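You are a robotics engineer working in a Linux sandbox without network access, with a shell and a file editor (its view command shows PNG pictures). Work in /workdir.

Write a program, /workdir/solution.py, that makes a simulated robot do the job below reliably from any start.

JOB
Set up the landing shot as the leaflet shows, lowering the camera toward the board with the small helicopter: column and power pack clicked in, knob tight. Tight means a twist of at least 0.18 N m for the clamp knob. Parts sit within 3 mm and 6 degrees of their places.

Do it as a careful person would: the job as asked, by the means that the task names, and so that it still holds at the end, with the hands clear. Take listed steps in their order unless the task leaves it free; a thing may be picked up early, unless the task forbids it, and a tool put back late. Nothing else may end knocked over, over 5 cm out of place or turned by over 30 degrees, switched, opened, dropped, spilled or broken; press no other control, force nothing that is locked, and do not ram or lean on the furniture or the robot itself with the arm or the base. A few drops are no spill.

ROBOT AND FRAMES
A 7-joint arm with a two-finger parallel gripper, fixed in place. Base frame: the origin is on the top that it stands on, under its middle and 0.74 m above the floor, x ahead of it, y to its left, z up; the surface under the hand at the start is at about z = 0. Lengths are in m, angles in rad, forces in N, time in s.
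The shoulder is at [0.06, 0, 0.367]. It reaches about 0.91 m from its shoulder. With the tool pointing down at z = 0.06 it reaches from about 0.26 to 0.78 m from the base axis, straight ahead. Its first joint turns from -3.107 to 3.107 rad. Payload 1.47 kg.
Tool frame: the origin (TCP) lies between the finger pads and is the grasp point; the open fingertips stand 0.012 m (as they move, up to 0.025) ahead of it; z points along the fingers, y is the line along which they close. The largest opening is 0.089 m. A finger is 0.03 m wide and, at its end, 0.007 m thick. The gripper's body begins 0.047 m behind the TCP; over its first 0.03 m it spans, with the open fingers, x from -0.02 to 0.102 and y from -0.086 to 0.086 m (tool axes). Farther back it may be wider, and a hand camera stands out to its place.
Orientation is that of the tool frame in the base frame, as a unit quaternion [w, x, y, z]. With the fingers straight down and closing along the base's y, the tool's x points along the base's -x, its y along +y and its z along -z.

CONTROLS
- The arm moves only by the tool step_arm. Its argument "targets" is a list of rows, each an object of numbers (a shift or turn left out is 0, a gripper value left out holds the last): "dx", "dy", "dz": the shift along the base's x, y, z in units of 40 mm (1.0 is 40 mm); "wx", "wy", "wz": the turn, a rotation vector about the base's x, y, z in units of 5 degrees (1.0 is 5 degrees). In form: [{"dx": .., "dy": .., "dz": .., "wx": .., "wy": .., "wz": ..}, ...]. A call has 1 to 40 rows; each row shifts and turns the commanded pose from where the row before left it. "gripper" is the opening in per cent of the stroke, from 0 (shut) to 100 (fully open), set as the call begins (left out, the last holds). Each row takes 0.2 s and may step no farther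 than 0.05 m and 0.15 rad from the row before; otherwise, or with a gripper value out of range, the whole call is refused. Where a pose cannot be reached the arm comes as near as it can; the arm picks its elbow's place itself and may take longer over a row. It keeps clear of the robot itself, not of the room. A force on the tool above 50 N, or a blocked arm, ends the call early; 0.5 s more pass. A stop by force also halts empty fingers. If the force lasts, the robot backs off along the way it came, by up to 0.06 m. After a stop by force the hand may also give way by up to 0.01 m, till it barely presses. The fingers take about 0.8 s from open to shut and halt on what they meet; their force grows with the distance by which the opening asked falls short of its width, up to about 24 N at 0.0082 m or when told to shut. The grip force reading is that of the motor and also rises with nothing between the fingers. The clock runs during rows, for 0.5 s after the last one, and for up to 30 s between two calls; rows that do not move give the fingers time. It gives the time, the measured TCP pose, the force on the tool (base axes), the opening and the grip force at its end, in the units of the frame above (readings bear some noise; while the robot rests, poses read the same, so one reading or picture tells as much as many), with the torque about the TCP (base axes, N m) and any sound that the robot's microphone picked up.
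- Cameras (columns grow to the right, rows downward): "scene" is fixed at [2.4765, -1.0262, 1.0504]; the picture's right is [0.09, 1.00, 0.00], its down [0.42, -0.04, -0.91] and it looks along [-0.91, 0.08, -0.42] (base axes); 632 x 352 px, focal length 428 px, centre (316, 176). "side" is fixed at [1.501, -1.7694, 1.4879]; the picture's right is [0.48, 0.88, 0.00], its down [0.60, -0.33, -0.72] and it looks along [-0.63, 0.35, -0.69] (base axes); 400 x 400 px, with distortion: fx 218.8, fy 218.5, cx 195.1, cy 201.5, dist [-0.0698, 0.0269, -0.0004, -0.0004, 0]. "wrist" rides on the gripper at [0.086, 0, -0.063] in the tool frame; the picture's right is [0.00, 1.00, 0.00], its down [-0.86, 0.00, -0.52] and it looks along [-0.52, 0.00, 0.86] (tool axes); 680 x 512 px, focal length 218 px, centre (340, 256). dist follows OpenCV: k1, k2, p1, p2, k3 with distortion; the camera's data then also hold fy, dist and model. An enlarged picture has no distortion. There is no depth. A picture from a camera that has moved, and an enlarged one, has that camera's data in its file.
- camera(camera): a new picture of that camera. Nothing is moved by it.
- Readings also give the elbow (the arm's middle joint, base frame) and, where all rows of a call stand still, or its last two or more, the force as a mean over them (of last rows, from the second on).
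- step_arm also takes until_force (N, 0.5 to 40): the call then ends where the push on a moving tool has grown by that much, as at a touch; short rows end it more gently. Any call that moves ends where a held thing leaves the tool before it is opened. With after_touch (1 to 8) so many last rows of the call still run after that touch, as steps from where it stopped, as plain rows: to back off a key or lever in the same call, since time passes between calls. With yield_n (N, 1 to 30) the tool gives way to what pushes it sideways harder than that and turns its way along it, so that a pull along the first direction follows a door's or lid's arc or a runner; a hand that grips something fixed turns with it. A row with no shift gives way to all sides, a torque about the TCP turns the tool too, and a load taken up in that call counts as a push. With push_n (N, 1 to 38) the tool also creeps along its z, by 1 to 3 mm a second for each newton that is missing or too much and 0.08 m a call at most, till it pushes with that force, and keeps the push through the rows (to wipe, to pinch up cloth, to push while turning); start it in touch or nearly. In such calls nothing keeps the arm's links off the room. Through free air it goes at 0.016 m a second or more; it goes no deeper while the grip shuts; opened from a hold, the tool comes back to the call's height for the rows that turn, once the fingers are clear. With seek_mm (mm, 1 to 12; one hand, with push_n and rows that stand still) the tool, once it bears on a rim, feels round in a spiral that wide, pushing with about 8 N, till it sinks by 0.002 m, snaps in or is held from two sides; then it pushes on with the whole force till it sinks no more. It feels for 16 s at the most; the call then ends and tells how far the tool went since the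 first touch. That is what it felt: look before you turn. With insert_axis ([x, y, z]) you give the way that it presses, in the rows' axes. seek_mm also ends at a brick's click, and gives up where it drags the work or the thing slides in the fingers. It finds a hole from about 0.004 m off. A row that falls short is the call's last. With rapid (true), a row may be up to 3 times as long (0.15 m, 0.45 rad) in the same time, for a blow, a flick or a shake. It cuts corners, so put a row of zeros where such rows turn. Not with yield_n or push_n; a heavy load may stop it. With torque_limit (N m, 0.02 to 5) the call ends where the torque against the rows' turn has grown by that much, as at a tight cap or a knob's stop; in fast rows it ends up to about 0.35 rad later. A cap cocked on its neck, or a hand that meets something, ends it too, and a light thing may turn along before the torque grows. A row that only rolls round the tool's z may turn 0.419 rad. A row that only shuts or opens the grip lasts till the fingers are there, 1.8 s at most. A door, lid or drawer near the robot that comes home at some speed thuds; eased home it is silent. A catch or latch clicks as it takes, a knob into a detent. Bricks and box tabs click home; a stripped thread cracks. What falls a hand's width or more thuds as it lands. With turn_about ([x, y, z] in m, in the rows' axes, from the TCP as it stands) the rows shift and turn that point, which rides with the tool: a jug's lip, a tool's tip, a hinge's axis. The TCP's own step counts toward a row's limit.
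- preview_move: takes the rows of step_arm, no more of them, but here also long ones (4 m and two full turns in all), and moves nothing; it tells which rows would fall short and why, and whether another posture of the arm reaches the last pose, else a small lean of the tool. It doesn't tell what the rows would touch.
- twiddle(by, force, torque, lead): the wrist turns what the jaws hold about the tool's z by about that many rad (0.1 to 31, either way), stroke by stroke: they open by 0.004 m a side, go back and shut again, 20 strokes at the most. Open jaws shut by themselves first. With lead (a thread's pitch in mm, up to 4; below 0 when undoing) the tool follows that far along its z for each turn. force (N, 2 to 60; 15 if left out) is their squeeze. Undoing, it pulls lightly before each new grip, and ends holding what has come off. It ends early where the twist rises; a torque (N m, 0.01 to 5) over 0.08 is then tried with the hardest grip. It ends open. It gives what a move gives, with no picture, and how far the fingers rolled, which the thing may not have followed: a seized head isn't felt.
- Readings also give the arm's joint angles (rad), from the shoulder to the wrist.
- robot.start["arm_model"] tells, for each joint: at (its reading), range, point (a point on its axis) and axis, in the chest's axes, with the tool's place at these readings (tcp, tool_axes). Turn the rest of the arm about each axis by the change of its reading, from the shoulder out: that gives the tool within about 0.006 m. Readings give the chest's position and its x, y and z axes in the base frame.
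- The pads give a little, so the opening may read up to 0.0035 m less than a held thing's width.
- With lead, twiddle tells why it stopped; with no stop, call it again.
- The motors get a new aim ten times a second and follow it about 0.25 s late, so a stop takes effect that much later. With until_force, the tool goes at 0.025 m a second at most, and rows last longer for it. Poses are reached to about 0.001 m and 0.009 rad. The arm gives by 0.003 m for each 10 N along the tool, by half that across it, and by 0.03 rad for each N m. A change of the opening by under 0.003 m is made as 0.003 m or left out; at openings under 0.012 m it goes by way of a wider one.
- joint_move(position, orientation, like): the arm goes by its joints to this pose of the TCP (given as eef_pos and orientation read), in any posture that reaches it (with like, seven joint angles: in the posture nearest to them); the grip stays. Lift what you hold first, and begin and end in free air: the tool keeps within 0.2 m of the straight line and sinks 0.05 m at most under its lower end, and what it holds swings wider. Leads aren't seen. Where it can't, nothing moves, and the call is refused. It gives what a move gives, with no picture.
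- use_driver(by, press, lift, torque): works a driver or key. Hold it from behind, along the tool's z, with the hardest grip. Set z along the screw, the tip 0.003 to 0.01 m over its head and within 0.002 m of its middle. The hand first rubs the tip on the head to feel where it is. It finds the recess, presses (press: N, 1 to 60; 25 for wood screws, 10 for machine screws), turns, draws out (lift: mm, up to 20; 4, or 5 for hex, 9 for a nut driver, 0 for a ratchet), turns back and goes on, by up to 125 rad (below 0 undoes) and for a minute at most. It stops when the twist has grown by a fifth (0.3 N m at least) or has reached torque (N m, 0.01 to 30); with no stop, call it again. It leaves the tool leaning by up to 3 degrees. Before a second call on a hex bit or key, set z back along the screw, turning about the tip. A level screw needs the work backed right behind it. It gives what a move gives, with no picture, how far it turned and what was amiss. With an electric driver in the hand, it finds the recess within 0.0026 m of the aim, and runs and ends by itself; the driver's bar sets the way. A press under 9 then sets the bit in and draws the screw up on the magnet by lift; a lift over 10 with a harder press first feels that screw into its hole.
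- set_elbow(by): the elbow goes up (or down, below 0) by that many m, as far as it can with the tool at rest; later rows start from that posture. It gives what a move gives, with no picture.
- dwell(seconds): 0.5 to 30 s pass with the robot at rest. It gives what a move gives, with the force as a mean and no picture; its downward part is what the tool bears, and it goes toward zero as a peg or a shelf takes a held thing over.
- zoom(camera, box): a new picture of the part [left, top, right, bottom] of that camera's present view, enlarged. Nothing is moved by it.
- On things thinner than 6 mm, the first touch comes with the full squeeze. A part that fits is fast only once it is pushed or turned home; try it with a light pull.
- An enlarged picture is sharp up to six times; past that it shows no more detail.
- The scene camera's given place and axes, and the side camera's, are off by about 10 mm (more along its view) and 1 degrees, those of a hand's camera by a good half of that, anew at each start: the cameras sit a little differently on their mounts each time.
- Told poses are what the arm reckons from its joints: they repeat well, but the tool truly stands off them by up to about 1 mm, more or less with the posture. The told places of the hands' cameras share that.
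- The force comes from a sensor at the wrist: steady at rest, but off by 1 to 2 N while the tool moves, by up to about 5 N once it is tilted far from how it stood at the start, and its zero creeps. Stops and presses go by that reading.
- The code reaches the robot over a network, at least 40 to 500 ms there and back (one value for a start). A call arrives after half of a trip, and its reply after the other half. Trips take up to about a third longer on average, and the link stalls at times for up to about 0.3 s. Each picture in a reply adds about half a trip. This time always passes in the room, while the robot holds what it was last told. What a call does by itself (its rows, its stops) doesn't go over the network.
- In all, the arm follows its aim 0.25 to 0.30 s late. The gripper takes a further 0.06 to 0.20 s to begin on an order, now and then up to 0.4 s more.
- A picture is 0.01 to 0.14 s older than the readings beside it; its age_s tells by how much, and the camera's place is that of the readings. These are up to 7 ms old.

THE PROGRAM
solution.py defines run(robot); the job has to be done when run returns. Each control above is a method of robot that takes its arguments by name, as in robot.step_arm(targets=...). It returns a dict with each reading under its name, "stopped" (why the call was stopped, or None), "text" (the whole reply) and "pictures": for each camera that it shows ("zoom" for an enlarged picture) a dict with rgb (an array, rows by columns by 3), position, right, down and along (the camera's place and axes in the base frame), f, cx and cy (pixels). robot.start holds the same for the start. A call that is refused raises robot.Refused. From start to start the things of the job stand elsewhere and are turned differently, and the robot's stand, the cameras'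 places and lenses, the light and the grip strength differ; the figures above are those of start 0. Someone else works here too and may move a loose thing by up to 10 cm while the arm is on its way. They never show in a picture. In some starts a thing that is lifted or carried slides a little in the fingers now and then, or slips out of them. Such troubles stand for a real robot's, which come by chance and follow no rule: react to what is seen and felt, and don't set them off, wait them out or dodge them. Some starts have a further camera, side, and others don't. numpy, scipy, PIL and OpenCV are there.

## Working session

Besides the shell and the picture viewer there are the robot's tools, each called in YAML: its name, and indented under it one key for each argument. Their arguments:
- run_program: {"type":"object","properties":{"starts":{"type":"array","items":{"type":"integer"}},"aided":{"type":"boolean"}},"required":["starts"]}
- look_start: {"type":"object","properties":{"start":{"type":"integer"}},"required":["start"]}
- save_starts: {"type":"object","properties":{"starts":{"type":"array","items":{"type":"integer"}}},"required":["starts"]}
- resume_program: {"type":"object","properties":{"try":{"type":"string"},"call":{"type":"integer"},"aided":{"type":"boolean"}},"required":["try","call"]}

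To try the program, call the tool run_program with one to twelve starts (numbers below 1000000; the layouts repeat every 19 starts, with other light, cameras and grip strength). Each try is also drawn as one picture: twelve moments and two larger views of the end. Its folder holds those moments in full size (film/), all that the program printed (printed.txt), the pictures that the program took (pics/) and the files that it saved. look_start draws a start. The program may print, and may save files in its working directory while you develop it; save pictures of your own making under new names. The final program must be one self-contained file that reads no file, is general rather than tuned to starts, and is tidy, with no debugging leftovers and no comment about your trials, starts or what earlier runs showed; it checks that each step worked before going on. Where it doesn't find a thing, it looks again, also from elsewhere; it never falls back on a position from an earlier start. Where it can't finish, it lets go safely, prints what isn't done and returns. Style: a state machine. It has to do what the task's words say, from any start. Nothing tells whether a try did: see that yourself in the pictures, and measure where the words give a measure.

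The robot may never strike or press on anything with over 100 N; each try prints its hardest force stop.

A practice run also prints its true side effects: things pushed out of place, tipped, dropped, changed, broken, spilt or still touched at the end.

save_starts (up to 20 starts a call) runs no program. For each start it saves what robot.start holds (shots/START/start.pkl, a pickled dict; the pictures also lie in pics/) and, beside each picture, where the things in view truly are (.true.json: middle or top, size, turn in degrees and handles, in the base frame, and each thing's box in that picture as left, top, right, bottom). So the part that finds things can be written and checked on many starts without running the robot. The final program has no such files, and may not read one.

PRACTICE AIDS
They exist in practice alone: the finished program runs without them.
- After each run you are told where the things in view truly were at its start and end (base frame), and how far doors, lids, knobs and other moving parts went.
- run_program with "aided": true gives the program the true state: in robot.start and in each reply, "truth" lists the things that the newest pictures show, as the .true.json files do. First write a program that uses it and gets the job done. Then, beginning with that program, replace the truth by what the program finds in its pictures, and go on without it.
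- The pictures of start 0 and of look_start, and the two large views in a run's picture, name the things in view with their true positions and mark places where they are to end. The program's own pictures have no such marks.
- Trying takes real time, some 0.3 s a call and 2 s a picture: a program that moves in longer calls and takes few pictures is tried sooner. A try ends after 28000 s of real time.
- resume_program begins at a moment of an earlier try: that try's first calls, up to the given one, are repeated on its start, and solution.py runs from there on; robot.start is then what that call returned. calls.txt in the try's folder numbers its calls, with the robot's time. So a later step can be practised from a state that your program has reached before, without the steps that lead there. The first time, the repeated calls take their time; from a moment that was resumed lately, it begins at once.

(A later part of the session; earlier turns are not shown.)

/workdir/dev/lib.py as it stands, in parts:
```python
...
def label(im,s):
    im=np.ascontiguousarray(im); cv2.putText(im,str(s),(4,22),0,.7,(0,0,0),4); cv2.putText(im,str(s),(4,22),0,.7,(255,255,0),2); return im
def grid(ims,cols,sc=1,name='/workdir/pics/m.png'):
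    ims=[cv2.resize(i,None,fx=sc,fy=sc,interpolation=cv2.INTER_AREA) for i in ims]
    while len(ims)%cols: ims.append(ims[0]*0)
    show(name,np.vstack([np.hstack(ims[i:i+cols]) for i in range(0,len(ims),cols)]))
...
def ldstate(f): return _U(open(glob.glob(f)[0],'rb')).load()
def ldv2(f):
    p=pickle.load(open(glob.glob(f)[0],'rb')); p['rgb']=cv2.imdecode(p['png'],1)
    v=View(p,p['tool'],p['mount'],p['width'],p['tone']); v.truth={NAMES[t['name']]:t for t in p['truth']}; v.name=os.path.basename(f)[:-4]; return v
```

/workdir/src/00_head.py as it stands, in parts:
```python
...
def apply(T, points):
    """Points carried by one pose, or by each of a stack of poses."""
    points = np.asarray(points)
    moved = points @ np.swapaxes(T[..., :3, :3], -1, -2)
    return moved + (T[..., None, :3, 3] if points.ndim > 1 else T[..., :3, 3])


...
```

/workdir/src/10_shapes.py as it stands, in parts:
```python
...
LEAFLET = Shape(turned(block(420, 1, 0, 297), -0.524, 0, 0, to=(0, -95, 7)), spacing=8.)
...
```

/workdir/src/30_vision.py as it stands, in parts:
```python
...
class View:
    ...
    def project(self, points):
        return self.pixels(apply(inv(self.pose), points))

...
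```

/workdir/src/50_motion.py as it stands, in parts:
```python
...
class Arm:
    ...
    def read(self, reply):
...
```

View /workdir/runs/031_start18/film.png

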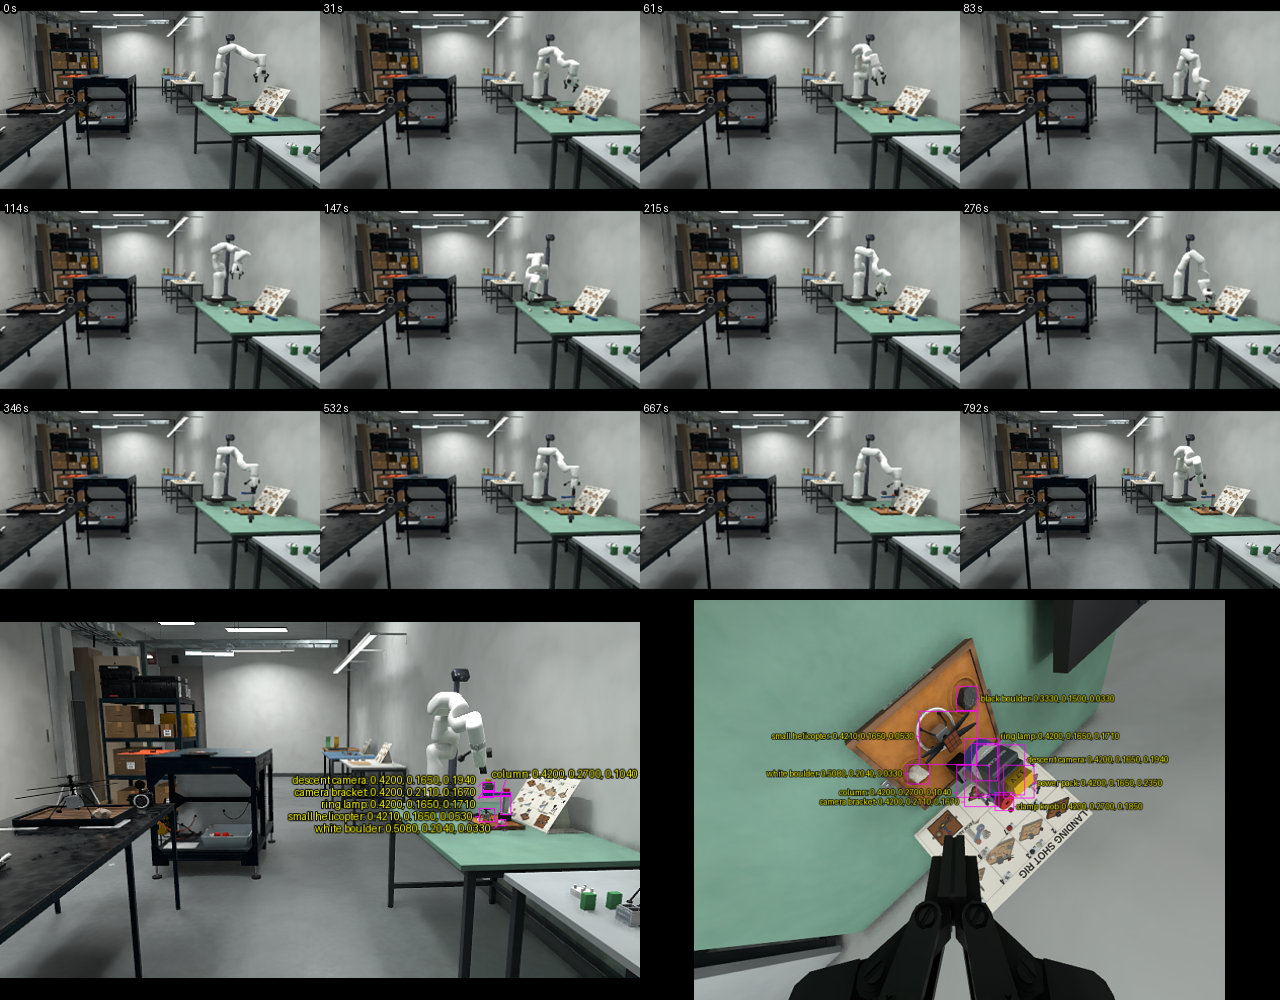

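```bash
cd /workdir; ls pics | head -50; ls runs | head -12; ls runs/001* runs/002* 2>/dev/null | head -40; ls dev
```

```text
leaf0.png
leaf1.png
leaf2.png
m.png
m1.png
wr0.png
wr1.png
002_start4
003_start4
004_start4
005_start10
007_start11
008_start4
009_start1
010_start4
011_start0
011_start11
012_start9
013_start0
runs/002_start4:
calls.txt
film
film.png
pics
printed.txt
solution.py
ba.py
ba2.py
base.py
boardpar.pkl
boardpar2.pkl
boulders0.pkl
boulders1.pkl
build.sh
carve.py
dense_black.pkl
dense_white.pkl
devfit.py
devutil.py
e1.py
e2.py
e3.py
e4.py
e5.py
f1.py
f2.py
f3.py
f4.py
f5.py
keep.py
kin.py
layouts.pkl
layouts.py
ld.py
leafcheck.py
lib.py
log.py
mk.sh
mont.py
pm.py
sub.py
t1.py
t10.py
t2.py
t3.py
t4.py
t5.py
t6.py
t7.py
t8.py
t9.py
tr.sh
vis.py
```

View /workdir/pics/leaf0.png

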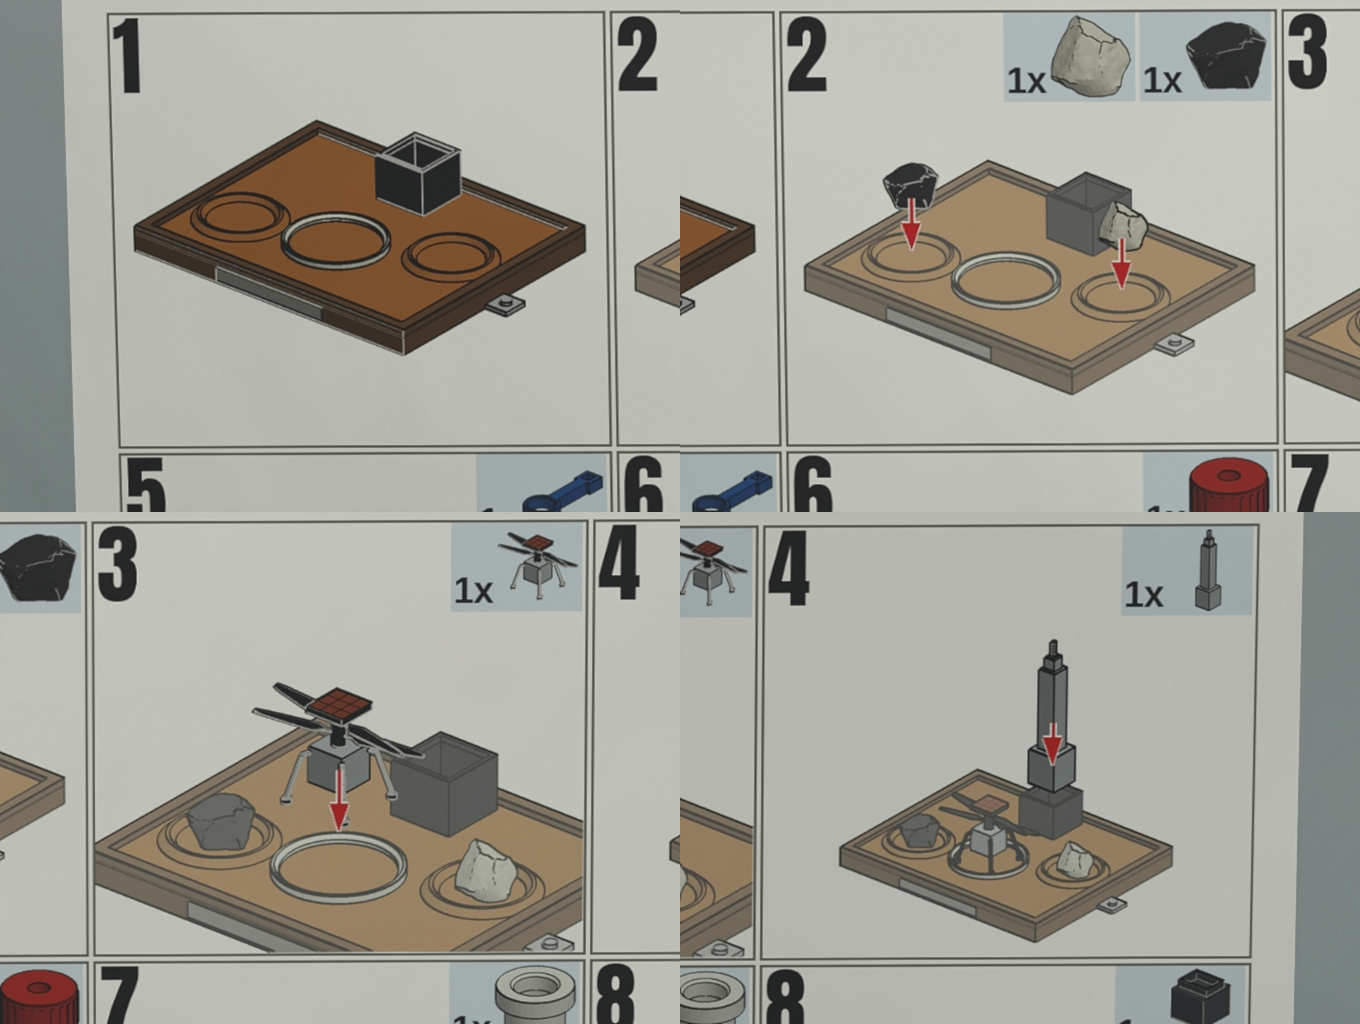

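View /workdir/pics/leaf2.png

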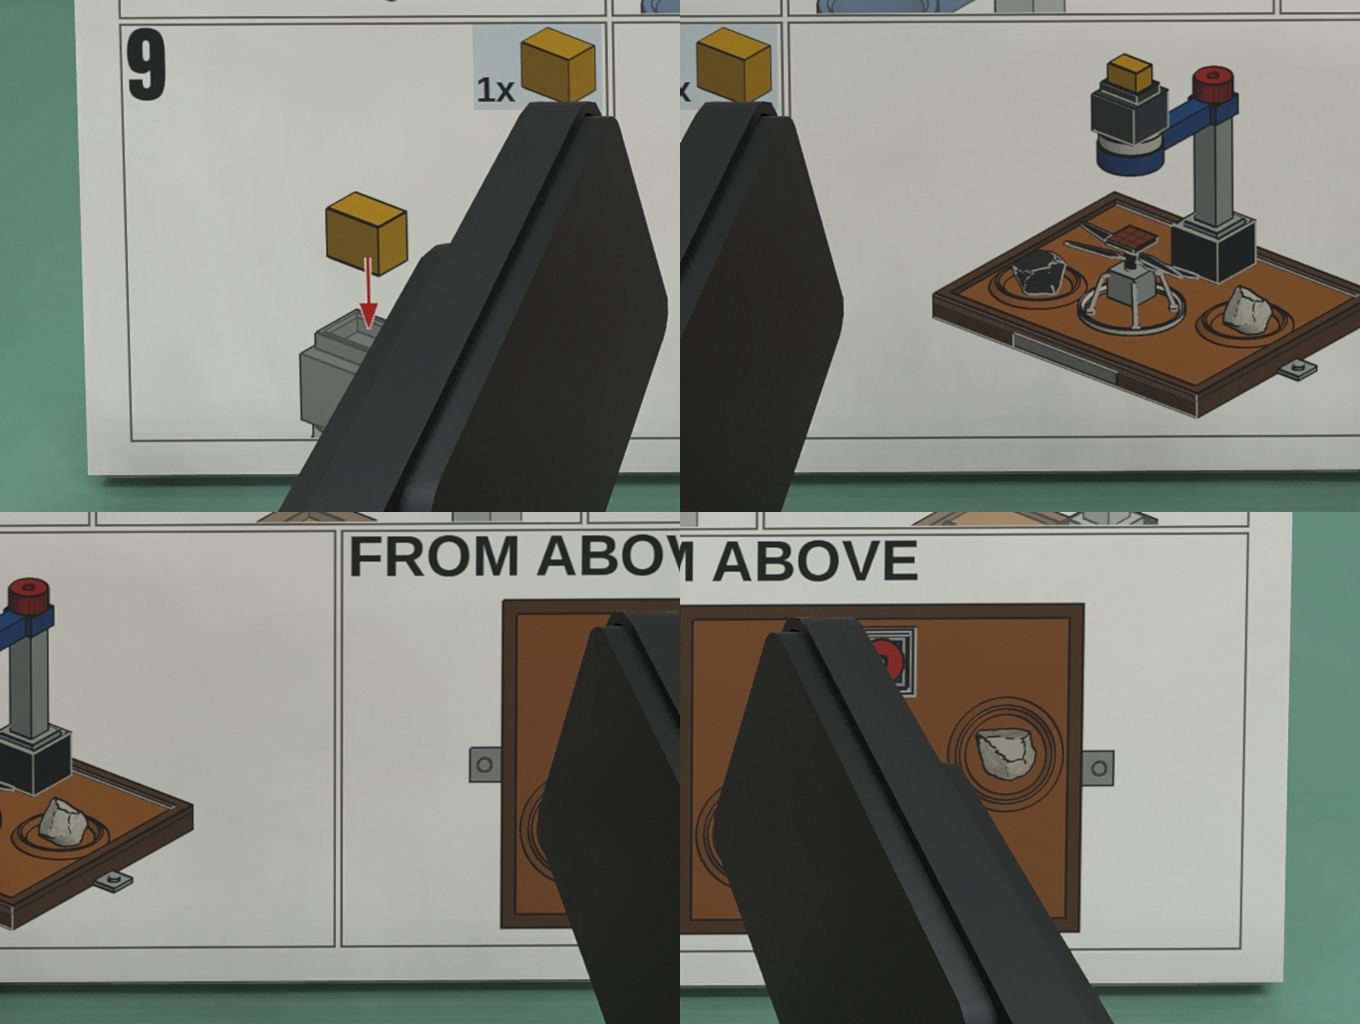

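```bash
cd /workdir; cat dev/leafcheck.py | head -30; ls runs/002_start4/pics runs/003_start4/pics | head -70; python -c "
from PIL import Image
for f in ('leaf0','leaf1','leaf2'): print(Image.open(f'pics/{f}.png').size)"
```

```text
exec(open('/workdir/dev/lib.py').read())
B=pickle.load(open('/workdir/dev/boulders0.pkl','rb'))
im=cv2.imread('/workdir/runs/004_start4/pics/005_zoom.png')[...,::-1]
src=np.float32([[127.3,101],[504.3,99.7],[503.6,404.6],[129,406]])
S=6
dst=np.float32([[-140,115],[140,115],[140,-115],[-140,-115]])*[S,-S]+[150*S,125*S]
W=cv2.warpPerspective(im,cv2.getPerspectiveTransform(src,dst.astype(np.float32)),(300*S,250*S),flags=cv2.INTER_CUBIC)
W=(255*(W/255.)**.7).astype(np.uint8).copy()
px=lambda p:(np.array(p)*[S,-S]+[150*S,125*S])
ims=[]
for n,c in (('black',(-87,-45)),('white',(87,10))):
    row=[]
    for yaw in (0,180):
        V=B[n]@turn(0,0,np.radians(yaw)).T
        h=V[ConvexHull(V[:,:2]).vertices,:2]+c
        X=W.copy(); cv2.polylines(X,[px(h).astype(np.int32)],True,(0,255,0),1)
        cv2.circle(X,tuple(px(c).astype(int)),28*S,(0,255,255),1); cv2.circle(X,tuple(px(c).astype(int)),40*S,(0,255,255),1)
        u,v=px(c).astype(int); ims.append(X[v-260:v+260,u-260:u+260])
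grid(ims,4,.8)
runs/002_start4/pics:
000_scene.json
000_scene.png
000_side.json
000_side.png
000_wrist.json
000_wrist.png
003_wrist.json
003_wrist.png
004_zoom.json
004_zoom.png

runs/003_start4/pics:
000_scene.json
000_scene.png
000_side.json
000_side.png
000_wrist.json
000_wrist.png
005_wrist.json
005_wrist.png
006_zoom.json
006_zoom.png
007_zoom.json
007_zoom.png
008_zoom.json
008_zoom.png
009_zoom.json
009_zoom.png
010_zoom.json
010_zoom.png
011_zoom.json
011_zoom.png
012_zoom.json
012_zoom.png
013_zoom.json
013_zoom.png
014_zoom.json
014_zoom.png
015_zoom.json
015_zoom.png
016_zoom.json
016_zoom.png
017_zoom.json
017_zoom.png
(1360, 1024)
(1360, 1024)
(1360, 1024)
```

```bash
cd /workdir; grep -n "LEAFLET" src/10_shapes.py; cat > /tmp/a.py <<'EOF'
exec(open('/workdir/dev/lib.py').read())
ims=[]
for s in range(19):
    for run in sorted(glob.glob(f'/workdir/runs/0[23]?_start{s}'))[::-1]:
        vs=sorted(glob.glob(run+'/v*find_leaflet*.pkl')); st=sorted(glob.glob(run+'/s*survey*.pk'))
        if vs and st:
            try: v=ldv2(vs[-1]); L=ldstate(st[0])['scene']['leaflet']
            except Exception as e: continue
            P=LEAFLET.v; uv=v.project(apply(L,P)); 
            # sheet corners
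            c=apply(L,P[:8]); 
            if s==0: print(P[:8])
            Q=P[:8]; lo=Q[Q[:,2]<Q[:,2].mean()]; hi=Q[Q[:,2]>Q[:,2].mean()]
            cor=np.array([hi[hi[:,0]<0].mean(0),hi[hi[:,0]>0].mean(0),lo[lo[:,0]>0].mean(0),lo[lo[:,0]<0].mean(0)])
            H=cv2.getPerspectiveTransform(v.project(apply(L,cor)).astype(np.float32),np.float32([[0,0],[380,0],[380,300],[0,300]]))
            ims.append(label(cv2.warpPerspective(v.rgb,H,(380,300),flags=cv2.INTER_CUBIC),s)); break
grid(ims,5)
EOF
python /tmp/a.py
```

```text
117:LEAFLET = Shape(turned(block(420, 1, 0, 297), -0.524, 0, 0, to=(0, -95, 7)), spacing=8.)
118:LEAFLET_BOXES = [(frame(turn(-0.524, 0, 0), (0, -0.004, 0.124)), np.array([0.214, 0.024, 0.155]), False),
120:LEAFLET_USUALLY = shift(0, 0.248, 0)
[[ 0.21   -0.0946  0.0067]
 [-0.21   -0.0946  0.0067]
 [-0.21   -0.0954  0.0073]
 [ 0.21   -0.0954  0.0073]
 [ 0.21    0.054   0.2639]
 [-0.21    0.054   0.2639]
 [-0.21    0.0532  0.2644]
 [ 0.21    0.0532  0.2644]]
```

View /workdir/pics/m.png

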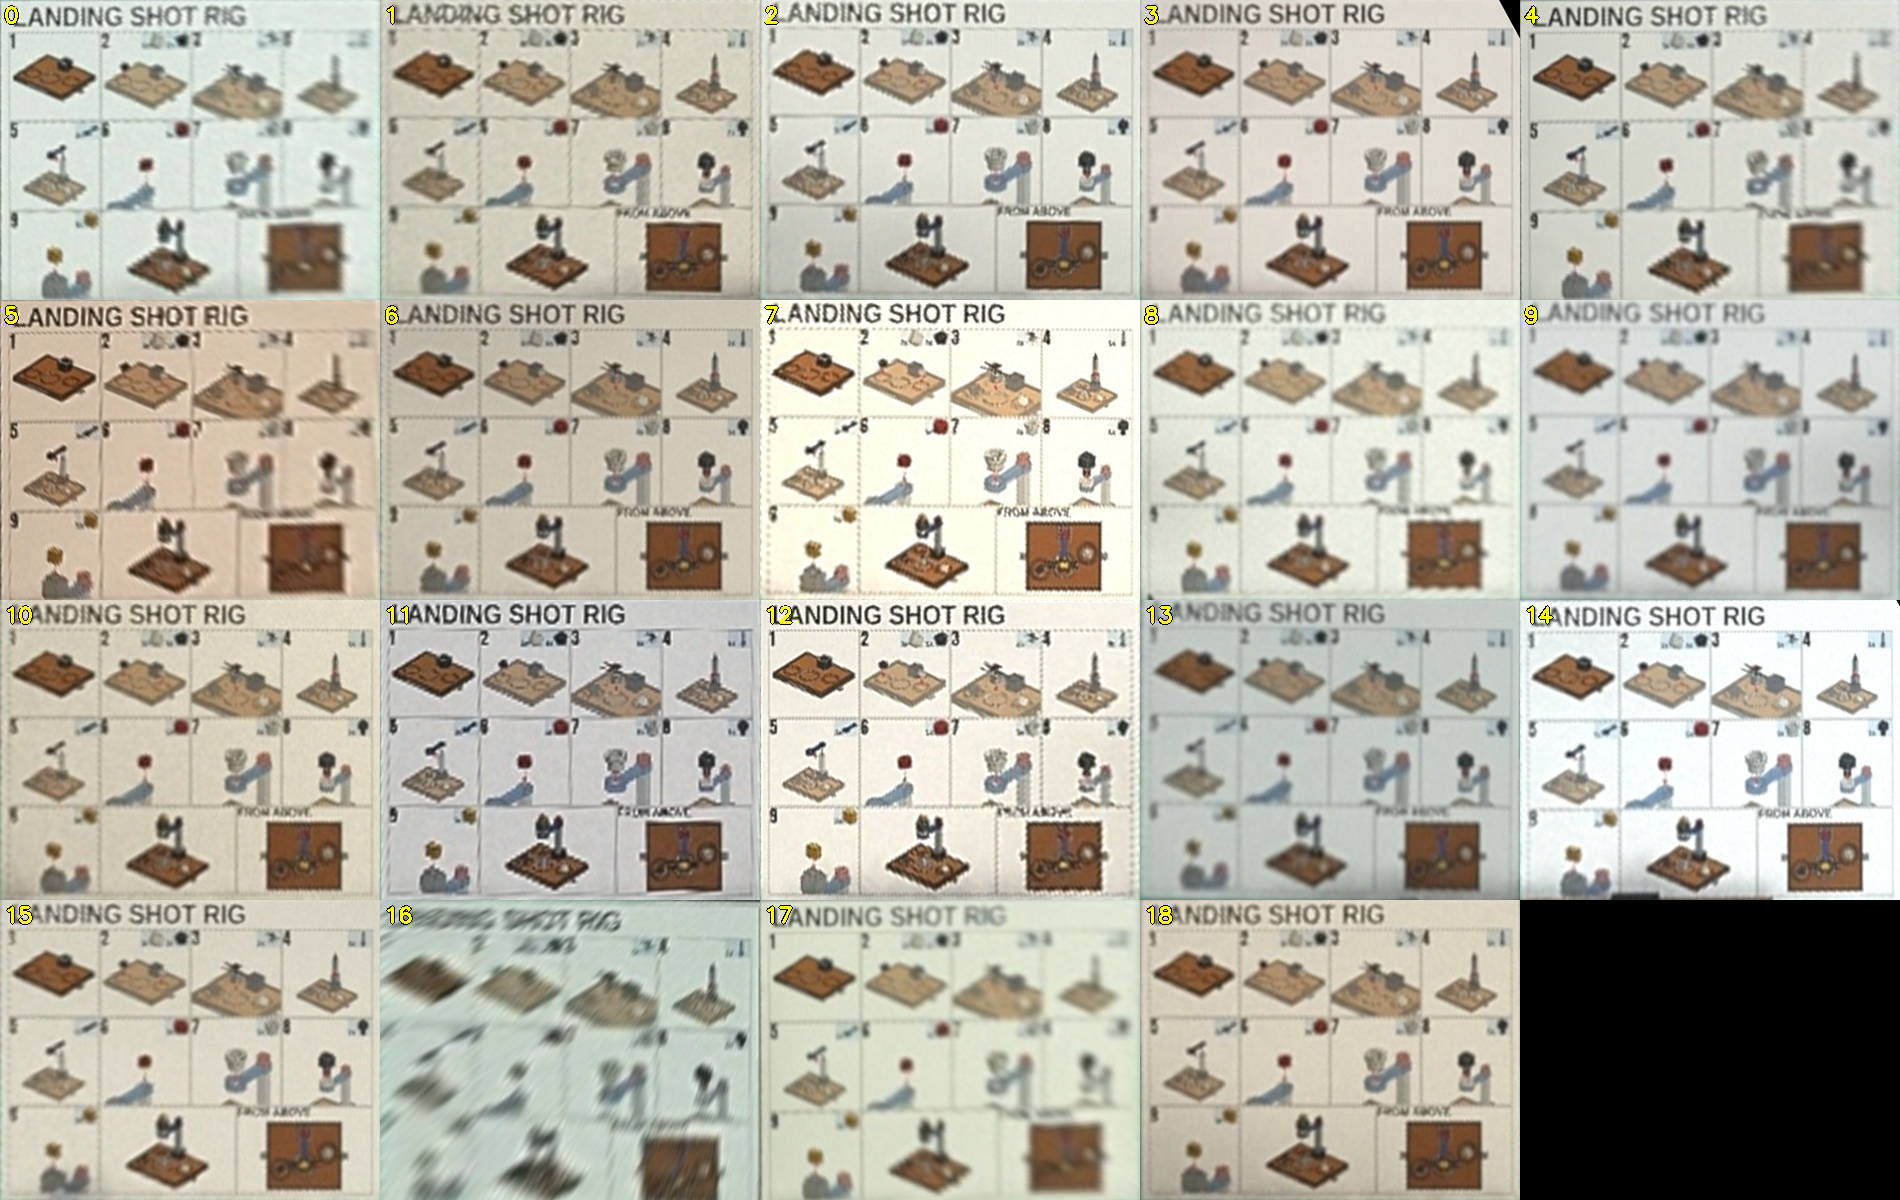

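run_program:
  starts: [101,102,103,104,105,106,107,108,109,110]
  aided: true

```text
start 101: the program ran to its end; ended at 766 s after 393 calls; force stops 0; side effects: none; picture: runs/032_start101/film.png
truly, at the start (base frame, m): black boulder middle [0.379, -0.031, 0.015], turned 27.0 degrees; white boulder middle [0.169, -0.007, 0.015], turned 55.0 degrees; small helicopter middle [0.19, 0.195, 0.035], turned -26.0 degrees; camera bracket middle [0.762, 0.076, 0.009], turned -175.0 degrees; ring lamp middle [0.755, 0.203, 0.017], turned -157.0 degrees; descent camera middle [0.873, 0.205, 0.038], turned -85.0 degrees; column middle [0.456, 0.062, 0.015], turned 4.0 degrees; clamp knob middle [0.645, 0.001, 0.009], turned -96.0 degrees; power pack middle [0.64, 0.307, 0.01], turned -74.0 degrees
truly, at the end (base frame, m): black boulder middle [0.383, 0.15, 0.033], turned 0.0 degrees; white boulder middle [0.558, 0.205, 0.033], turned 3.0 degrees; small helicopter middle [0.47, 0.165, 0.053], turned 0.0 degrees; camera bracket middle [0.47, 0.211, 0.167], turned 0.0 degrees; ring lamp middle [0.471, 0.165, 0.171], turned -156.0 degrees; descent camera middle [0.47, 0.165, 0.194], turned 179.0 degrees; column middle [0.47, 0.27, 0.104], turned 180.0 degrees; clamp knob middle [0.47, 0.27, 0.185], turned -79.0 degrees; power pack middle [0.47, 0.165, 0.235], turned 180.0 degrees; camera rig leaflet middle [0.47, 0.464, 0.133], turned 0.0 degrees
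carry: the helicopter does not show in the hand
The landing shot is set up.
end t 764.6 calls 390 cpu 153 troubles 1

start 102: the program ran to its end; ended at 893 s after 393 calls; force stops 0; side effects: none; picture: runs/032_start102/film.png
truly, at the start (base frame, m): black boulder middle [0.254, 0.114, 0.015], turned 44.0 degrees; white boulder middle [0.105, 0.245, 0.015], turned 46.0 degrees; small helicopter middle [0.135, 0.408, 0.035], turned 104.0 degrees; camera bracket middle [0.7, 0.375, 0.009], turned -103.0 degrees; ring lamp middle [0.641, 0.173, 0.017], turned -87.0 degrees; descent camera middle [0.772, 0.276, 0.038], turned 111.0 degrees; column middle [0.328, 0.422, 0.015], turned 9.0 degrees; clamp knob middle [0.553, 0.147, 0.009], turned 93.0 degrees; power pack middle [0.785, 0.043, 0.01], turned -94.0 degrees; camera rig leaflet middle [0.47, 0.564, 0.133], turned 0.0 degrees
truly, at the end (base frame, m): black boulder middle [0.382, 0.249, 0.033], turned 1.0 degrees; white boulder middle [0.557, 0.305, 0.033], turned 0.0 degrees; small helicopter middle [0.47, 0.265, 0.053], turned 0.0 degrees; camera bracket middle [0.47, 0.311, 0.167], turned 0.0 degrees; ring lamp middle [0.47, 0.265, 0.171], turned -69.0 degrees; descent camera middle [0.47, 0.265, 0.194], turned -1.0 degrees; column middle [0.47, 0.37, 0.104], turned 180.0 degrees; clamp knob middle [0.47, 0.37, 0.185], turned 107.0 degrees; power pack middle [0.47, 0.265, 0.235], turned 179.0 degrees
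pick: the arm was stopped: stopped in row 6: the held thing left the tool; the commanded pose is now the measured one
The landing shot is set up.
end t 886.7 calls 391 cpu 140 troubles 1

start 103: the program ran to its end; ended at 729 s after 349 calls; force stops 0; side effects: none; picture: runs/032_start103/film.png
truly, at the start (base frame, m): black boulder middle [0.272, 0.155, 0.015], turned -3.0 degrees; white boulder middle [0.263, 0.004, 0.015], turned 47.0 degrees; small helicopter middle [0.335, 0.331, 0.035], turned -64.0 degrees; camera bracket middle [0.829, 0.256, 0.009], turned 74.0 degrees; ring lamp middle [0.731, 0.091, 0.017], turned 44.0 degrees; descent camera middle [0.846, 0.08, 0.038], turned 76.0 degrees; column middle [0.414, 0.075, 0.015], turned -178.0 degrees; clamp knob middle [0.632, 0.038, 0.009], turned -179.0 degrees; power pack middle [0.72, 0.213, 0.01], turned 89.0 degrees
truly, at the end (base frame, m): black boulder middle [0.433, 0.2, 0.033], turned 0.0 degrees; white boulder middle [0.608, 0.255, 0.033], turned 0.0 degrees; small helicopter middle [0.521, 0.215, 0.053], turned 180.0 degrees; camera bracket middle [0.52, 0.261, 0.167], turned 0.0 degrees; ring lamp middle [0.521, 0.215, 0.171], turned 59.0 degrees; descent camera middle [0.522, 0.215, 0.194], turned 0.0 degrees; column middle [0.52, 0.32, 0.104], turned 180.0 degrees; clamp knob middle [0.52, 0.32, 0.185], turned 158.0 degrees; power pack middle [0.522, 0.215, 0.235], turned 180.0 degrees; camera rig leaflet middle [0.52, 0.513, 0.133], turned 0.0 degrees
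The landing shot is set up.
end t 727.2 calls 347 cpu 124 troubles 0

start 104: the program ran to its end; ended at 819 s after 390 calls; force stops 0; side effects: none; picture: runs/032_start104/film.png
truly, at the start (base frame, m): black boulder middle [0.59, 0.28, 0.015], turned -108.0 degrees; white boulder middle [0.47, 0.399, 0.015], turned -62.0 degrees; small helicopter middle [0.731, 0.237, 0.035], turned 136.0 degrees; camera bracket middle [0.464, -0.29, 0.009], turned 62.0 degrees; ring lamp middle [0.31, -0.133, 0.017], turned -25.0 degrees; descent camera middle [0.309, 0.094, 0.038], turned 105.0 degrees; column middle [0.414, 0.359, 0.015], turned 141.0 degrees; clamp knob middle [0.217, -0.063, 0.009], turned 110.0 degrees; power pack middle [0.261, 0.038, 0.01], turned 66.0 degrees
truly, at the end (base frame, m): black boulder middle [0.542, 0.189, 0.033], turned -135.0 degrees; white boulder middle [0.457, 0.027, 0.033], turned -136.0 degrees; small helicopter middle [0.492, 0.117, 0.053], turned 45.0 degrees; camera bracket middle [0.524, 0.084, 0.167], turned -135.0 degrees; ring lamp middle [0.492, 0.117, 0.171], turned 11.0 degrees; descent camera middle [0.493, 0.117, 0.194], turned 46.0 degrees; column middle [0.566, 0.042, 0.104], turned 45.0 degrees; clamp knob middle [0.566, 0.042, 0.185], turned -44.0 degrees; power pack middle [0.493, 0.117, 0.235], turned 45.0 degrees; camera rig leaflet middle [0.678, -0.094, 0.133], turned -131.0 degrees
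carry: the arm was stopped: the held thing left the tool; the commanded pose is now the measured one
approach: the knob is out of reach
The landing shot is set up.
end t 816.8 calls 387 cpu 154 troubles 2

start 105: the program ran to its end; ended at 1006 s after 506 calls; force stops 0; side effects: none; picture: runs/032_start105/film.png
truly, at the start (base frame, m): black boulder middle [0.239, 0.193, 0.015], turned 4.0 degrees; white boulder middle [0.272, -0.018, 0.015], turned 76.0 degrees; small helicopter middle [0.163, 0.318, 0.035], turned -178.0 degrees; camera bracket middle [0.713, 0.017, 0.009], turned -14.0 degrees; ring lamp middle [0.786, 0.343, 0.017], turned -138.0 degrees; descent camera middle [0.894, -0.014, 0.038], turned -120.0 degrees; column middle [0.308, 0.245, 0.015], turned -94.0 degrees; clamp knob middle [0.768, 0.155, 0.009], turned -5.0 degrees; power pack middle [0.493, -0.044, 0.01], turned -18.0 degrees
truly, at the end (base frame, m): black boulder middle [0.434, 0.151, 0.033], turned 0.0 degrees; white boulder middle [0.608, 0.206, 0.033], turned -1.0 degrees; small helicopter middle [0.52, 0.164, 0.053], turned -180.0 degrees; camera bracket middle [0.52, 0.211, 0.167], turned 0.0 degrees; ring lamp middle [0.52, 0.165, 0.171], turned -21.0 degrees; descent camera middle [0.52, 0.165, 0.194], turned -178.0 degrees; column middle [0.52, 0.27, 0.104], turned 180.0 degrees; clamp knob middle [0.52, 0.27, 0.185], turned 137.0 degrees; power pack middle [0.521, 0.164, 0.235], turned 2.0 degrees; camera rig leaflet middle [0.503, 0.464, 0.133], turned 2.0 degrees
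pick: the arm was stopped: stopped in row 6: the held thing left the tool; the commanded pose is now the measured one
press: the power pack did not snap in
pick: the fingers missed the power pack
The landing shot is set up.
end t 1003.9 calls 500 cpu 186 troubles 3

start 106: the program ran to its end; ended at 803 s after 342 calls; force stops 0; side effects: none; picture: runs/032_start106/film.png
truly, at the start (base frame, m): black boulder middle [0.616, -0.357, 0.015], turned 174.0 degrees; white boulder middle [0.733, -0.293, 0.015], turned 169.0 degrees; small helicopter middle [0.55, -0.454, 0.035], turned 67.0 degrees; camera bracket middle [0.236, -0.164, 0.009], turned -127.0 degrees; ring lamp middle [0.407, 0.01, 0.017], turned 83.0 degrees; descent camera middle [0.306, -0.081, 0.038], turned -45.0 degrees; column middle [0.621, -0.207, 0.015], turned 101.0 degrees; clamp knob middle [0.196, -0.232, 0.009], turned -145.0 degrees; power pack middle [0.461, -0.124, 0.01], turned 112.0 degrees
truly, at the end (base frame, m): black boulder middle [0.544, -0.331, 0.033], turned 135.0 degrees; white boulder middle [0.381, -0.246, 0.033], turned 137.0 degrees; small helicopter middle [0.471, -0.279, 0.053], turned 135.0 degrees; camera bracket middle [0.438, -0.312, 0.167], turned 135.0 degrees; ring lamp middle [0.472, -0.281, 0.171], turned 45.0 degrees; descent camera middle [0.472, -0.281, 0.194], turned -45.0 degrees; column middle [0.396, -0.353, 0.104], turned 135.0 degrees; clamp knob middle [0.396, -0.353, 0.185], turned 6.0 degrees; power pack middle [0.472, -0.281, 0.235], turned -45.0 degrees; camera rig leaflet middle [0.259, -0.49, 0.133], turned 135.0 degrees
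The landing shot is set up.
end t 798.2 calls 341 cpu 141 troubles 0

start 107: the program ran to its end; ended at 936 s after 385 calls; force stops 0; side effects: none; picture: runs/032_start107/film.png
truly, at the start (base frame, m): black boulder middle [0.659, 0.075, 0.015], turned -167.0 degrees; white boulder middle [0.779, -0.038, 0.015], turned -122.0 degrees; small helicopter middle [0.645, -0.022, 0.035], turned -175.0 degrees; camera bracket middle [0.243, -0.22, 0.009], turned -88.0 degrees; ring lamp middle [0.206, -0.085, 0.017], turned -27.0 degrees; descent camera middle [0.323, -0.114, 0.038], turned -52.0 degrees; column middle [0.754, -0.289, 0.015], turned 103.0 degrees; clamp knob middle [0.215, 0.052, 0.009], turned 7.0 degrees
truly, at the end (base frame, m): black boulder middle [0.569, -0.099, 0.033], turned 180.0 degrees; white boulder middle [0.393, -0.156, 0.033], turned -180.0 degrees; small helicopter middle [0.48, -0.116, 0.053], turned -180.0 degrees; camera bracket middle [0.481, -0.161, 0.167], turned 180.0 degrees; ring lamp middle [0.482, -0.116, 0.171], turned 93.0 degrees; descent camera middle [0.482, -0.116, 0.194], turned 0.0 degrees; column middle [0.48, -0.22, 0.104], turned 0.0 degrees; clamp knob middle [0.48, -0.22, 0.185], turned -7.0 degrees; power pack middle [0.482, -0.116, 0.235], turned 0.0 degrees; camera rig leaflet middle [0.462, -0.382, 0.133], turned -178.0 degrees
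The landing shot is set up.
end t 927.8 calls 380 cpu 131 troubles 0

start 108: the program ran to its end; ended at 811 s after 399 calls; force stops 0; side effects: none; picture: runs/032_start108/film.png
truly, at the start (base frame, m): black boulder middle [0.161, 0.252, 0.015], turned 38.0 degrees; white boulder middle [0.07, 0.237, 0.015], turned 86.0 degrees; small helicopter middle [0.323, 0.1, 0.035], turned -91.0 degrees; camera bracket middle [0.786, 0.172, 0.009], turned 41.0 degrees; ring lamp middle [0.481, 0.07, 0.017], turned 107.0 degrees; descent camera middle [0.6, 0.209, 0.038], turned 49.0 degrees; column middle [0.107, 0.336, 0.015], turned -17.0 degrees; clamp knob middle [0.49, 0.004, 0.009], turned 95.0 degrees; power pack middle [0.621, 0.484, 0.01], turned -113.0 degrees
truly, at the end (base frame, m): black boulder middle [0.284, 0.25, 0.033], turned 1.0 degrees; white boulder middle [0.458, 0.304, 0.033], turned -2.0 degrees; small helicopter middle [0.371, 0.265, 0.053], turned 180.0 degrees; camera bracket middle [0.37, 0.311, 0.167], turned 0.0 degrees; ring lamp middle [0.37, 0.266, 0.171], turned 143.0 degrees; descent camera middle [0.371, 0.266, 0.194], turned 0.0 degrees; column middle [0.37, 0.37, 0.104], turned 0.0 degrees; clamp knob middle [0.37, 0.37, 0.185], turned 131.0 degrees; power pack middle [0.371, 0.266, 0.235], turned 180.0 degrees
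The landing shot is set up.
end t 809.3 calls 398 cpu 166 troubles 0

start 109: the program ran to its end; ended at 899 s after 378 calls; force stops 0; side effects: none; picture: runs/032_start109/film.png
truly, at the start (base frame, m): black boulder middle [0.241, 0.182, 0.015], turned 38.0 degrees; white boulder middle [0.169, 0.117, 0.015], turned 81.0 degrees; small helicopter middle [0.198, 0.31, 0.035], turned -42.0 degrees; camera bracket middle [0.557, 0.086, 0.009], turned 76.0 degrees; ring lamp middle [0.725, 0.279, 0.017], turned -54.0 degrees; descent camera middle [0.765, 0.071, 0.038], turned -111.0 degrees; column middle [0.302, 0.004, 0.015], turned -100.0 degrees; clamp knob middle [0.652, 0.202, 0.009], turned -153.0 degrees; power pack middle [0.417, 0.072, 0.01], turned 112.0 degrees
truly, at the end (base frame, m): black boulder middle [0.383, 0.2, 0.033], turned 0.0 degrees; white boulder middle [0.473, -0.06, 0.01], turned 74.0 degrees; small helicopter middle [0.198, 0.31, 0.035], turned -42.0 degrees; camera bracket middle [0.56, 0.091, 0.009], turned 79.0 degrees; ring lamp middle [0.725, 0.279, 0.017], turned -54.0 degrees; descent camera middle [0.765, 0.071, 0.038], turned -111.0 degrees; column middle [0.302, 0.004, 0.015], turned -100.0 degrees; clamp knob middle [0.652, 0.202, 0.009], turned -153.0 degrees; power pack middle [0.417, 0.072, 0.01], turned 112.0 degrees
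carry: the arm was stopped: the held thing left the tool; the commanded pose is now the measured one
Not done: white boulder, helicopter, column, bracket, knob, lamp, camera, power pack
end t 899.1 calls 378 cpu 392 troubles 1

start 110: the program ran to its end; ended at 651 s after 246 calls; force stops 0; side effects: none; picture: runs/032_start110/film.png
truly, at the start (base frame, m): black boulder middle [0.315, 0.054, 0.015], turned 56.0 degrees; white boulder middle [0.106, 0.259, 0.015], turned 84.0 degrees; small helicopter middle [0.248, 0.178, 0.035], turned 132.0 degrees; camera bracket middle [0.742, 0.355, 0.009], turned 67.0 degrees; ring lamp middle [0.65, 0.074, 0.017], turned 88.0 degrees; descent camera middle [0.616, 0.191, 0.038], turned -113.0 degrees; column middle [0.231, 0.389, 0.015], turned -134.0 degrees; clamp knob middle [0.449, 0.135, 0.009], turned 109.0 degrees; power pack middle [0.778, 0.251, 0.01], turned -119.0 degrees; camera rig leaflet middle [0.407, 0.568, 0.133], turned 0.0 degrees
truly, at the end (base frame, m): black boulder middle [0.333, 0.249, 0.033], turned -1.0 degrees; white boulder middle [0.507, 0.305, 0.033], turned -3.0 degrees; small helicopter middle [0.42, 0.265, 0.053], turned 0.0 degrees; camera bracket middle [0.79, 0.37, 0.009], turned 64.0 degrees; ring lamp middle [0.65, 0.074, 0.017], turned 88.0 degrees; descent camera middle [0.616, 0.191, 0.038], turned -113.0 degrees; column middle [0.42, 0.37, 0.104], turned 180.0 degrees; clamp knob middle [0.449, 0.135, 0.009], turned 109.0 degrees; power pack middle [0.778, 0.251, 0.01], turned -119.0 degrees; camera rig leaflet middle [0.407, 0.568, 0.133], turned 0.0 degrees
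choose: no way to grasp the bracket
choose: no way to grasp the bracket
choose: no way to grasp the bracket
choose: no way to grasp the bracket
choose: no way to grasp the bracket
choose: no way to grasp the bracket
choose: no way to grasp the bracket
choose: no way to grasp the bracket
choose: no way to grasp the bracket
choose: no way to grasp the bracket
choose: no way to grasp the bracket
Not done: bracket, knob, lamp, camera, power pack
end t 650.0 calls 243 cpu 258 troubles 11
```

```bash
cd /workdir; grep -nE "^==|locate|TROUBLE|placed|left |held" runs/032_start109/trace.txt | cut -c1-150 | awk 'NR>38' | head -75
```

```text
63:  left 0.6
64:== release_black-boulder t 88.4 call 53 cpu 37
67:== check_black-boulder t 91.8 call 55 cpu 37
73:  placed black boulder 0.88 off [0.6 0.  0.8] [-1.  -0.3  0.3] err [0.4 0.9 1.1] -0.1 tilt 0
74:== choose_black-boulder t 99.8 call 60 cpu 37
75:== approach_white-boulder t 99.8 call 60 cpu 42
82:  locate v034_approach_white-boulder white boulder 0.91 err [ 1.5 -0.8  0.3] -0.9
83:== pick_white-boulder t 113.2 call 68 cpu 43
86:  locate v035_pick_white-boulder white boulder 0.92 err [ 0.9 -0.2  0.3] -0.8
91:== carry_white-boulder t 124.1 call 76 cpu 43
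92:  held v036_carry_white-boulder sup 0.79 0.8 2 change [0.4 0.1 0.1] [ 0.3 -0.3  0.1] err [ 1.1 -0.   0.4] 0.3
95:   #79 joint_move 0 [0 0 0]  -> [433.2  15.6 125.2] F [ 0.2 -0.5  0.2] T [100.  40.   0.] w 0.0 stopped: the held thing left the tool; the commande
96:  TROUBLE the arm was stopped: the held thing left the tool; the commanded pose is now the measured one
97:== recover_white-boulder t 128.4 call 79 cpu 44
99:== survey_white-boulder t 129.6 call 80 cpu 44
102:  locate v038_survey_white-boulder white boulder 0.5 err [ 3.3 -0.7  1. ] tilt 128/120
107:  locate v041_survey_white-boulder white boulder 0.52 err [ 0.1  1.1 -1.1] tilt 121/120
108:== choose_white-boulder t 150.0 call 91 cpu 73
109:== approach_white-boulder t 150.0 call 91 cpu 82
112:  locate v043_approach_white-boulder white boulder 0.73 err [-0.1  1.  -0.7] tilt 120/120
113:== pick_white-boulder t 185.8 call 95 cpu 83
115:  locate v044_pick_white-boulder white boulder 0.79 err [-0.4  1.4 -0.6] tilt 120/120
120:== carry_white-boulder t 196.3 call 102 cpu 83
121:  held v045_carry_white-boulder sup 0.67 0.68 2 change [-0.8  0.3  0.4] [-0.  -0.  -0.9] err [-0.5  1.5  0.1] 
124:== set_down_white-boulder t 200.0 call 105 cpu 83
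125:  held v046_set_down_white-boulder sup 0.71 0.73 2 change [-0.1  0.   0. ] [-0.1  0.4 -0.6] err [-0.7  0.3  0.1] 
128:  left 0.3
132:== choose_white-boulder t 210.4 call 111 cpu 83
136:  locate v049_choose_white-boulder white boulder 0.47 err [-0.1 -0.1 -0.8] tilt 120/120
137:== approach_white-boulder t 221.3 call 117 cpu 115
140:  locate v051_approach_white-boulder white boulder 0.87 err [ 1.  -0.  -0.4] tilt 120/120
141:== pick_white-boulder t 258.0 call 121 cpu 116
143:  locate v052_pick_white-boulder white boulder 0.87 err [ 0.9 -0.1 -0.1] tilt 120/120
148:== carry_white-boulder t 270.1 call 128 cpu 116
149:  held v053_carry_white-boulder sup 0.73 0.82 2 change [-0.7 -0.8  0.3] [ 2.3 -2.7  0. ] err [ 0.2 -0.2  0.1] 
151:== set_down_white-boulder t 273.1 call 130 cpu 116
152:  held v054_set_down_white-boulder sup 0.78 0.79 2 change [0.4 0.3 0.1] [ 0.  -0.9  2.1] err [ 0.3 -0.5  1. ] 
155:  left 1.5
159:== choose_white-boulder t 283.3 call 136 cpu 117
163:  locate v057_choose_white-boulder white boulder 0.51 err [ 1.3  0.6 -0.2] tilt 121/120
164:== approach_white-boulder t 291.5 call 142 cpu 147
167:  locate v059_approach_white-boulder white boulder 0.73 err [ 0.6 -0.1 -0.2] tilt 121/120
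168:== pick_white-boulder t 324.7 call 146 cpu 148
170:  locate v060_pick_white-boulder white boulder 0.71 err [ 0.6 -0.2 -0.3] tilt 120/120
175:== carry_white-boulder t 335.1 call 153 cpu 148
176:  held v061_carry_white-boulder sup 0.61 0.63 2 change [0.3 0.2 0.1] [ 0.   0.2 -0.7] err [ 0.1 -1.5 -0.3] 
179:== set_down_white-boulder t 339.2 call 156 cpu 148
180:  held v062_set_down_white-boulder sup 0.66 0.7 2 change [ 0.1 -0.1 -0. ] [-0.   0.1 -0.1] err [-0.7  0.9  0.2] 
183:  left 0.4
187:== choose_white-boulder t 349.8 call 162 cpu 148
191:  locate v065_choose_white-boulder white boulder 0.49 err [-0.1  0.5 -0.7] tilt 121/120
192:== approach_white-boulder t 361.7 call 168 cpu 176
195:  locate v067_approach_white-boulder white boulder 0.74 err [-0.6  0.9 -0.3] tilt 121/120
196:== pick_white-boulder t 394.4 call 172 cpu 177
198:  locate v068_pick_white-boulder white boulder 0.78 err [-0.7  1.1  0. ] tilt 120/120
203:== carry_white-boulder t 405.3 call 179 cpu 177
204:  held v069_carry_white-boulder sup 0.65 0.66 2 change [-0.4 -0.1  0.1] [ 0.1 -0.1  0. ] err [-0.9  0.3 -0.1] 
207:== set_down_white-boulder t 408.4 call 182 cpu 177
208:  held v070_set_down_white-boulder sup 0.67 0.68 2 change [ 0.  -0.1 -0. ] [-0.2  0.2 -0.2] err [-0.1  0.7 -0.1] 
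211:  left 0.2
215:== choose_white-boulder t 419.0 call 188 cpu 177
219:  locate v073_choose_white-boulder white boulder 0.5 err [-0.3  0.3 -0.7] tilt 122/120
220:== approach_white-boulder t 430.0 call 194 cpu 205
223:  locate v075_approach_white-boulder white boulder 0.82 err [-1.4 -0.  -0.5] tilt 121/120
224:== pick_white-boulder t 460.5 call 198 cpu 205
226:  locate v076_pick_white-boulder white boulder 0.87 err [-1.3 -0.4 -0.5] tilt 121/120
231:== carry_white-boulder t 471.1 call 205 cpu 206
232:  held v077_carry_white-boulder sup 0.75 0.75 2 change [-0.1 -0.3  0.4] [0.8 0.2 0.1] err [-1.6 -0.3 -0.3] 
234:== set_down_white-boulder t 474.2 call 207 cpu 206
235:  held v078_set_down_white-boulder sup 0.76 0.78 2 change [ 0.1 -0.  -0. ] [ 0.1  0.  -0. ] err [ 1.5 -1.6 -1. ] 
238:  left -0.3
242:== choose_white-boulder t 484.3 call 213 cpu 206
246:  locate v081_choose_white-boulder white boulder 0.56 err [ 0.7 -0.2  0.3] tilt 120/120
247:== approach_white-boulder t 493.3 call 219 cpu 234
250:  locate v083_approach_white-boulder white boulder 0.87 err [ 0.8 -0.4  0.4] tilt 120/120
```

```bash
cd /workdir; grep -nE "^==|locate|TROUBLE|placed|left |held" runs/032_start110/trace.txt | cut -c1-150 | grep -iE "bracket|TROUBLE" | head -24
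```

```text
27:  locate v014_survey_ bracket 0.83 err [-2.3 -0.  -0.2] -0.0
205:== approach_bracket t 331.7 call 155 cpu 73
209:  locate v055_approach_bracket bracket 0.77 err [1.4 0.4 0.9] 0.1
210:== pick_bracket t 346.9 call 160 cpu 74
212:  locate v056_pick_bracket bracket 0.11 err [-24.2  -4.9   0.9] -155.9
214:== choose_bracket t 353.6 call 163 cpu 75
215:== survey_bracket t 353.6 call 163 cpu 75
217:  locate v058_survey_bracket bracket 0.87 err [ 0.2 -0.2  0.3] -0.1
218:== choose_bracket t 356.0 call 166 cpu 76
219:  TROUBLE no way to grasp the bracket
220:== recover_bracket t 356.0 call 166 cpu 79
222:== survey_bracket t 362.7 call 167 cpu 79
223:== choose_bracket t 362.7 call 167 cpu 79
227:  locate v061_choose_bracket bracket 0.67 err [-0.8 -0.3  1.1] 0.1
228:  TROUBLE no way to grasp the bracket
229:== recover_bracket t 373.8 call 173 cpu 96
231:== survey_bracket t 393.3 call 174 cpu 96
232:== choose_bracket t 393.3 call 174 cpu 96
236:  locate v064_choose_bracket bracket 0.75 err [-0.9 -0.1  0.8] -0.3
237:  TROUBLE no way to grasp the bracket
238:== recover_bracket t 402.2 call 180 cpu 115
240:== survey_bracket t 422.1 call 181 cpu 115
241:== choose_bracket t 422.1 call 181 cpu 115
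245:  locate v067_choose_bracket bracket 0.75 err [-0.6 -0.2  0.6] -0.0
```

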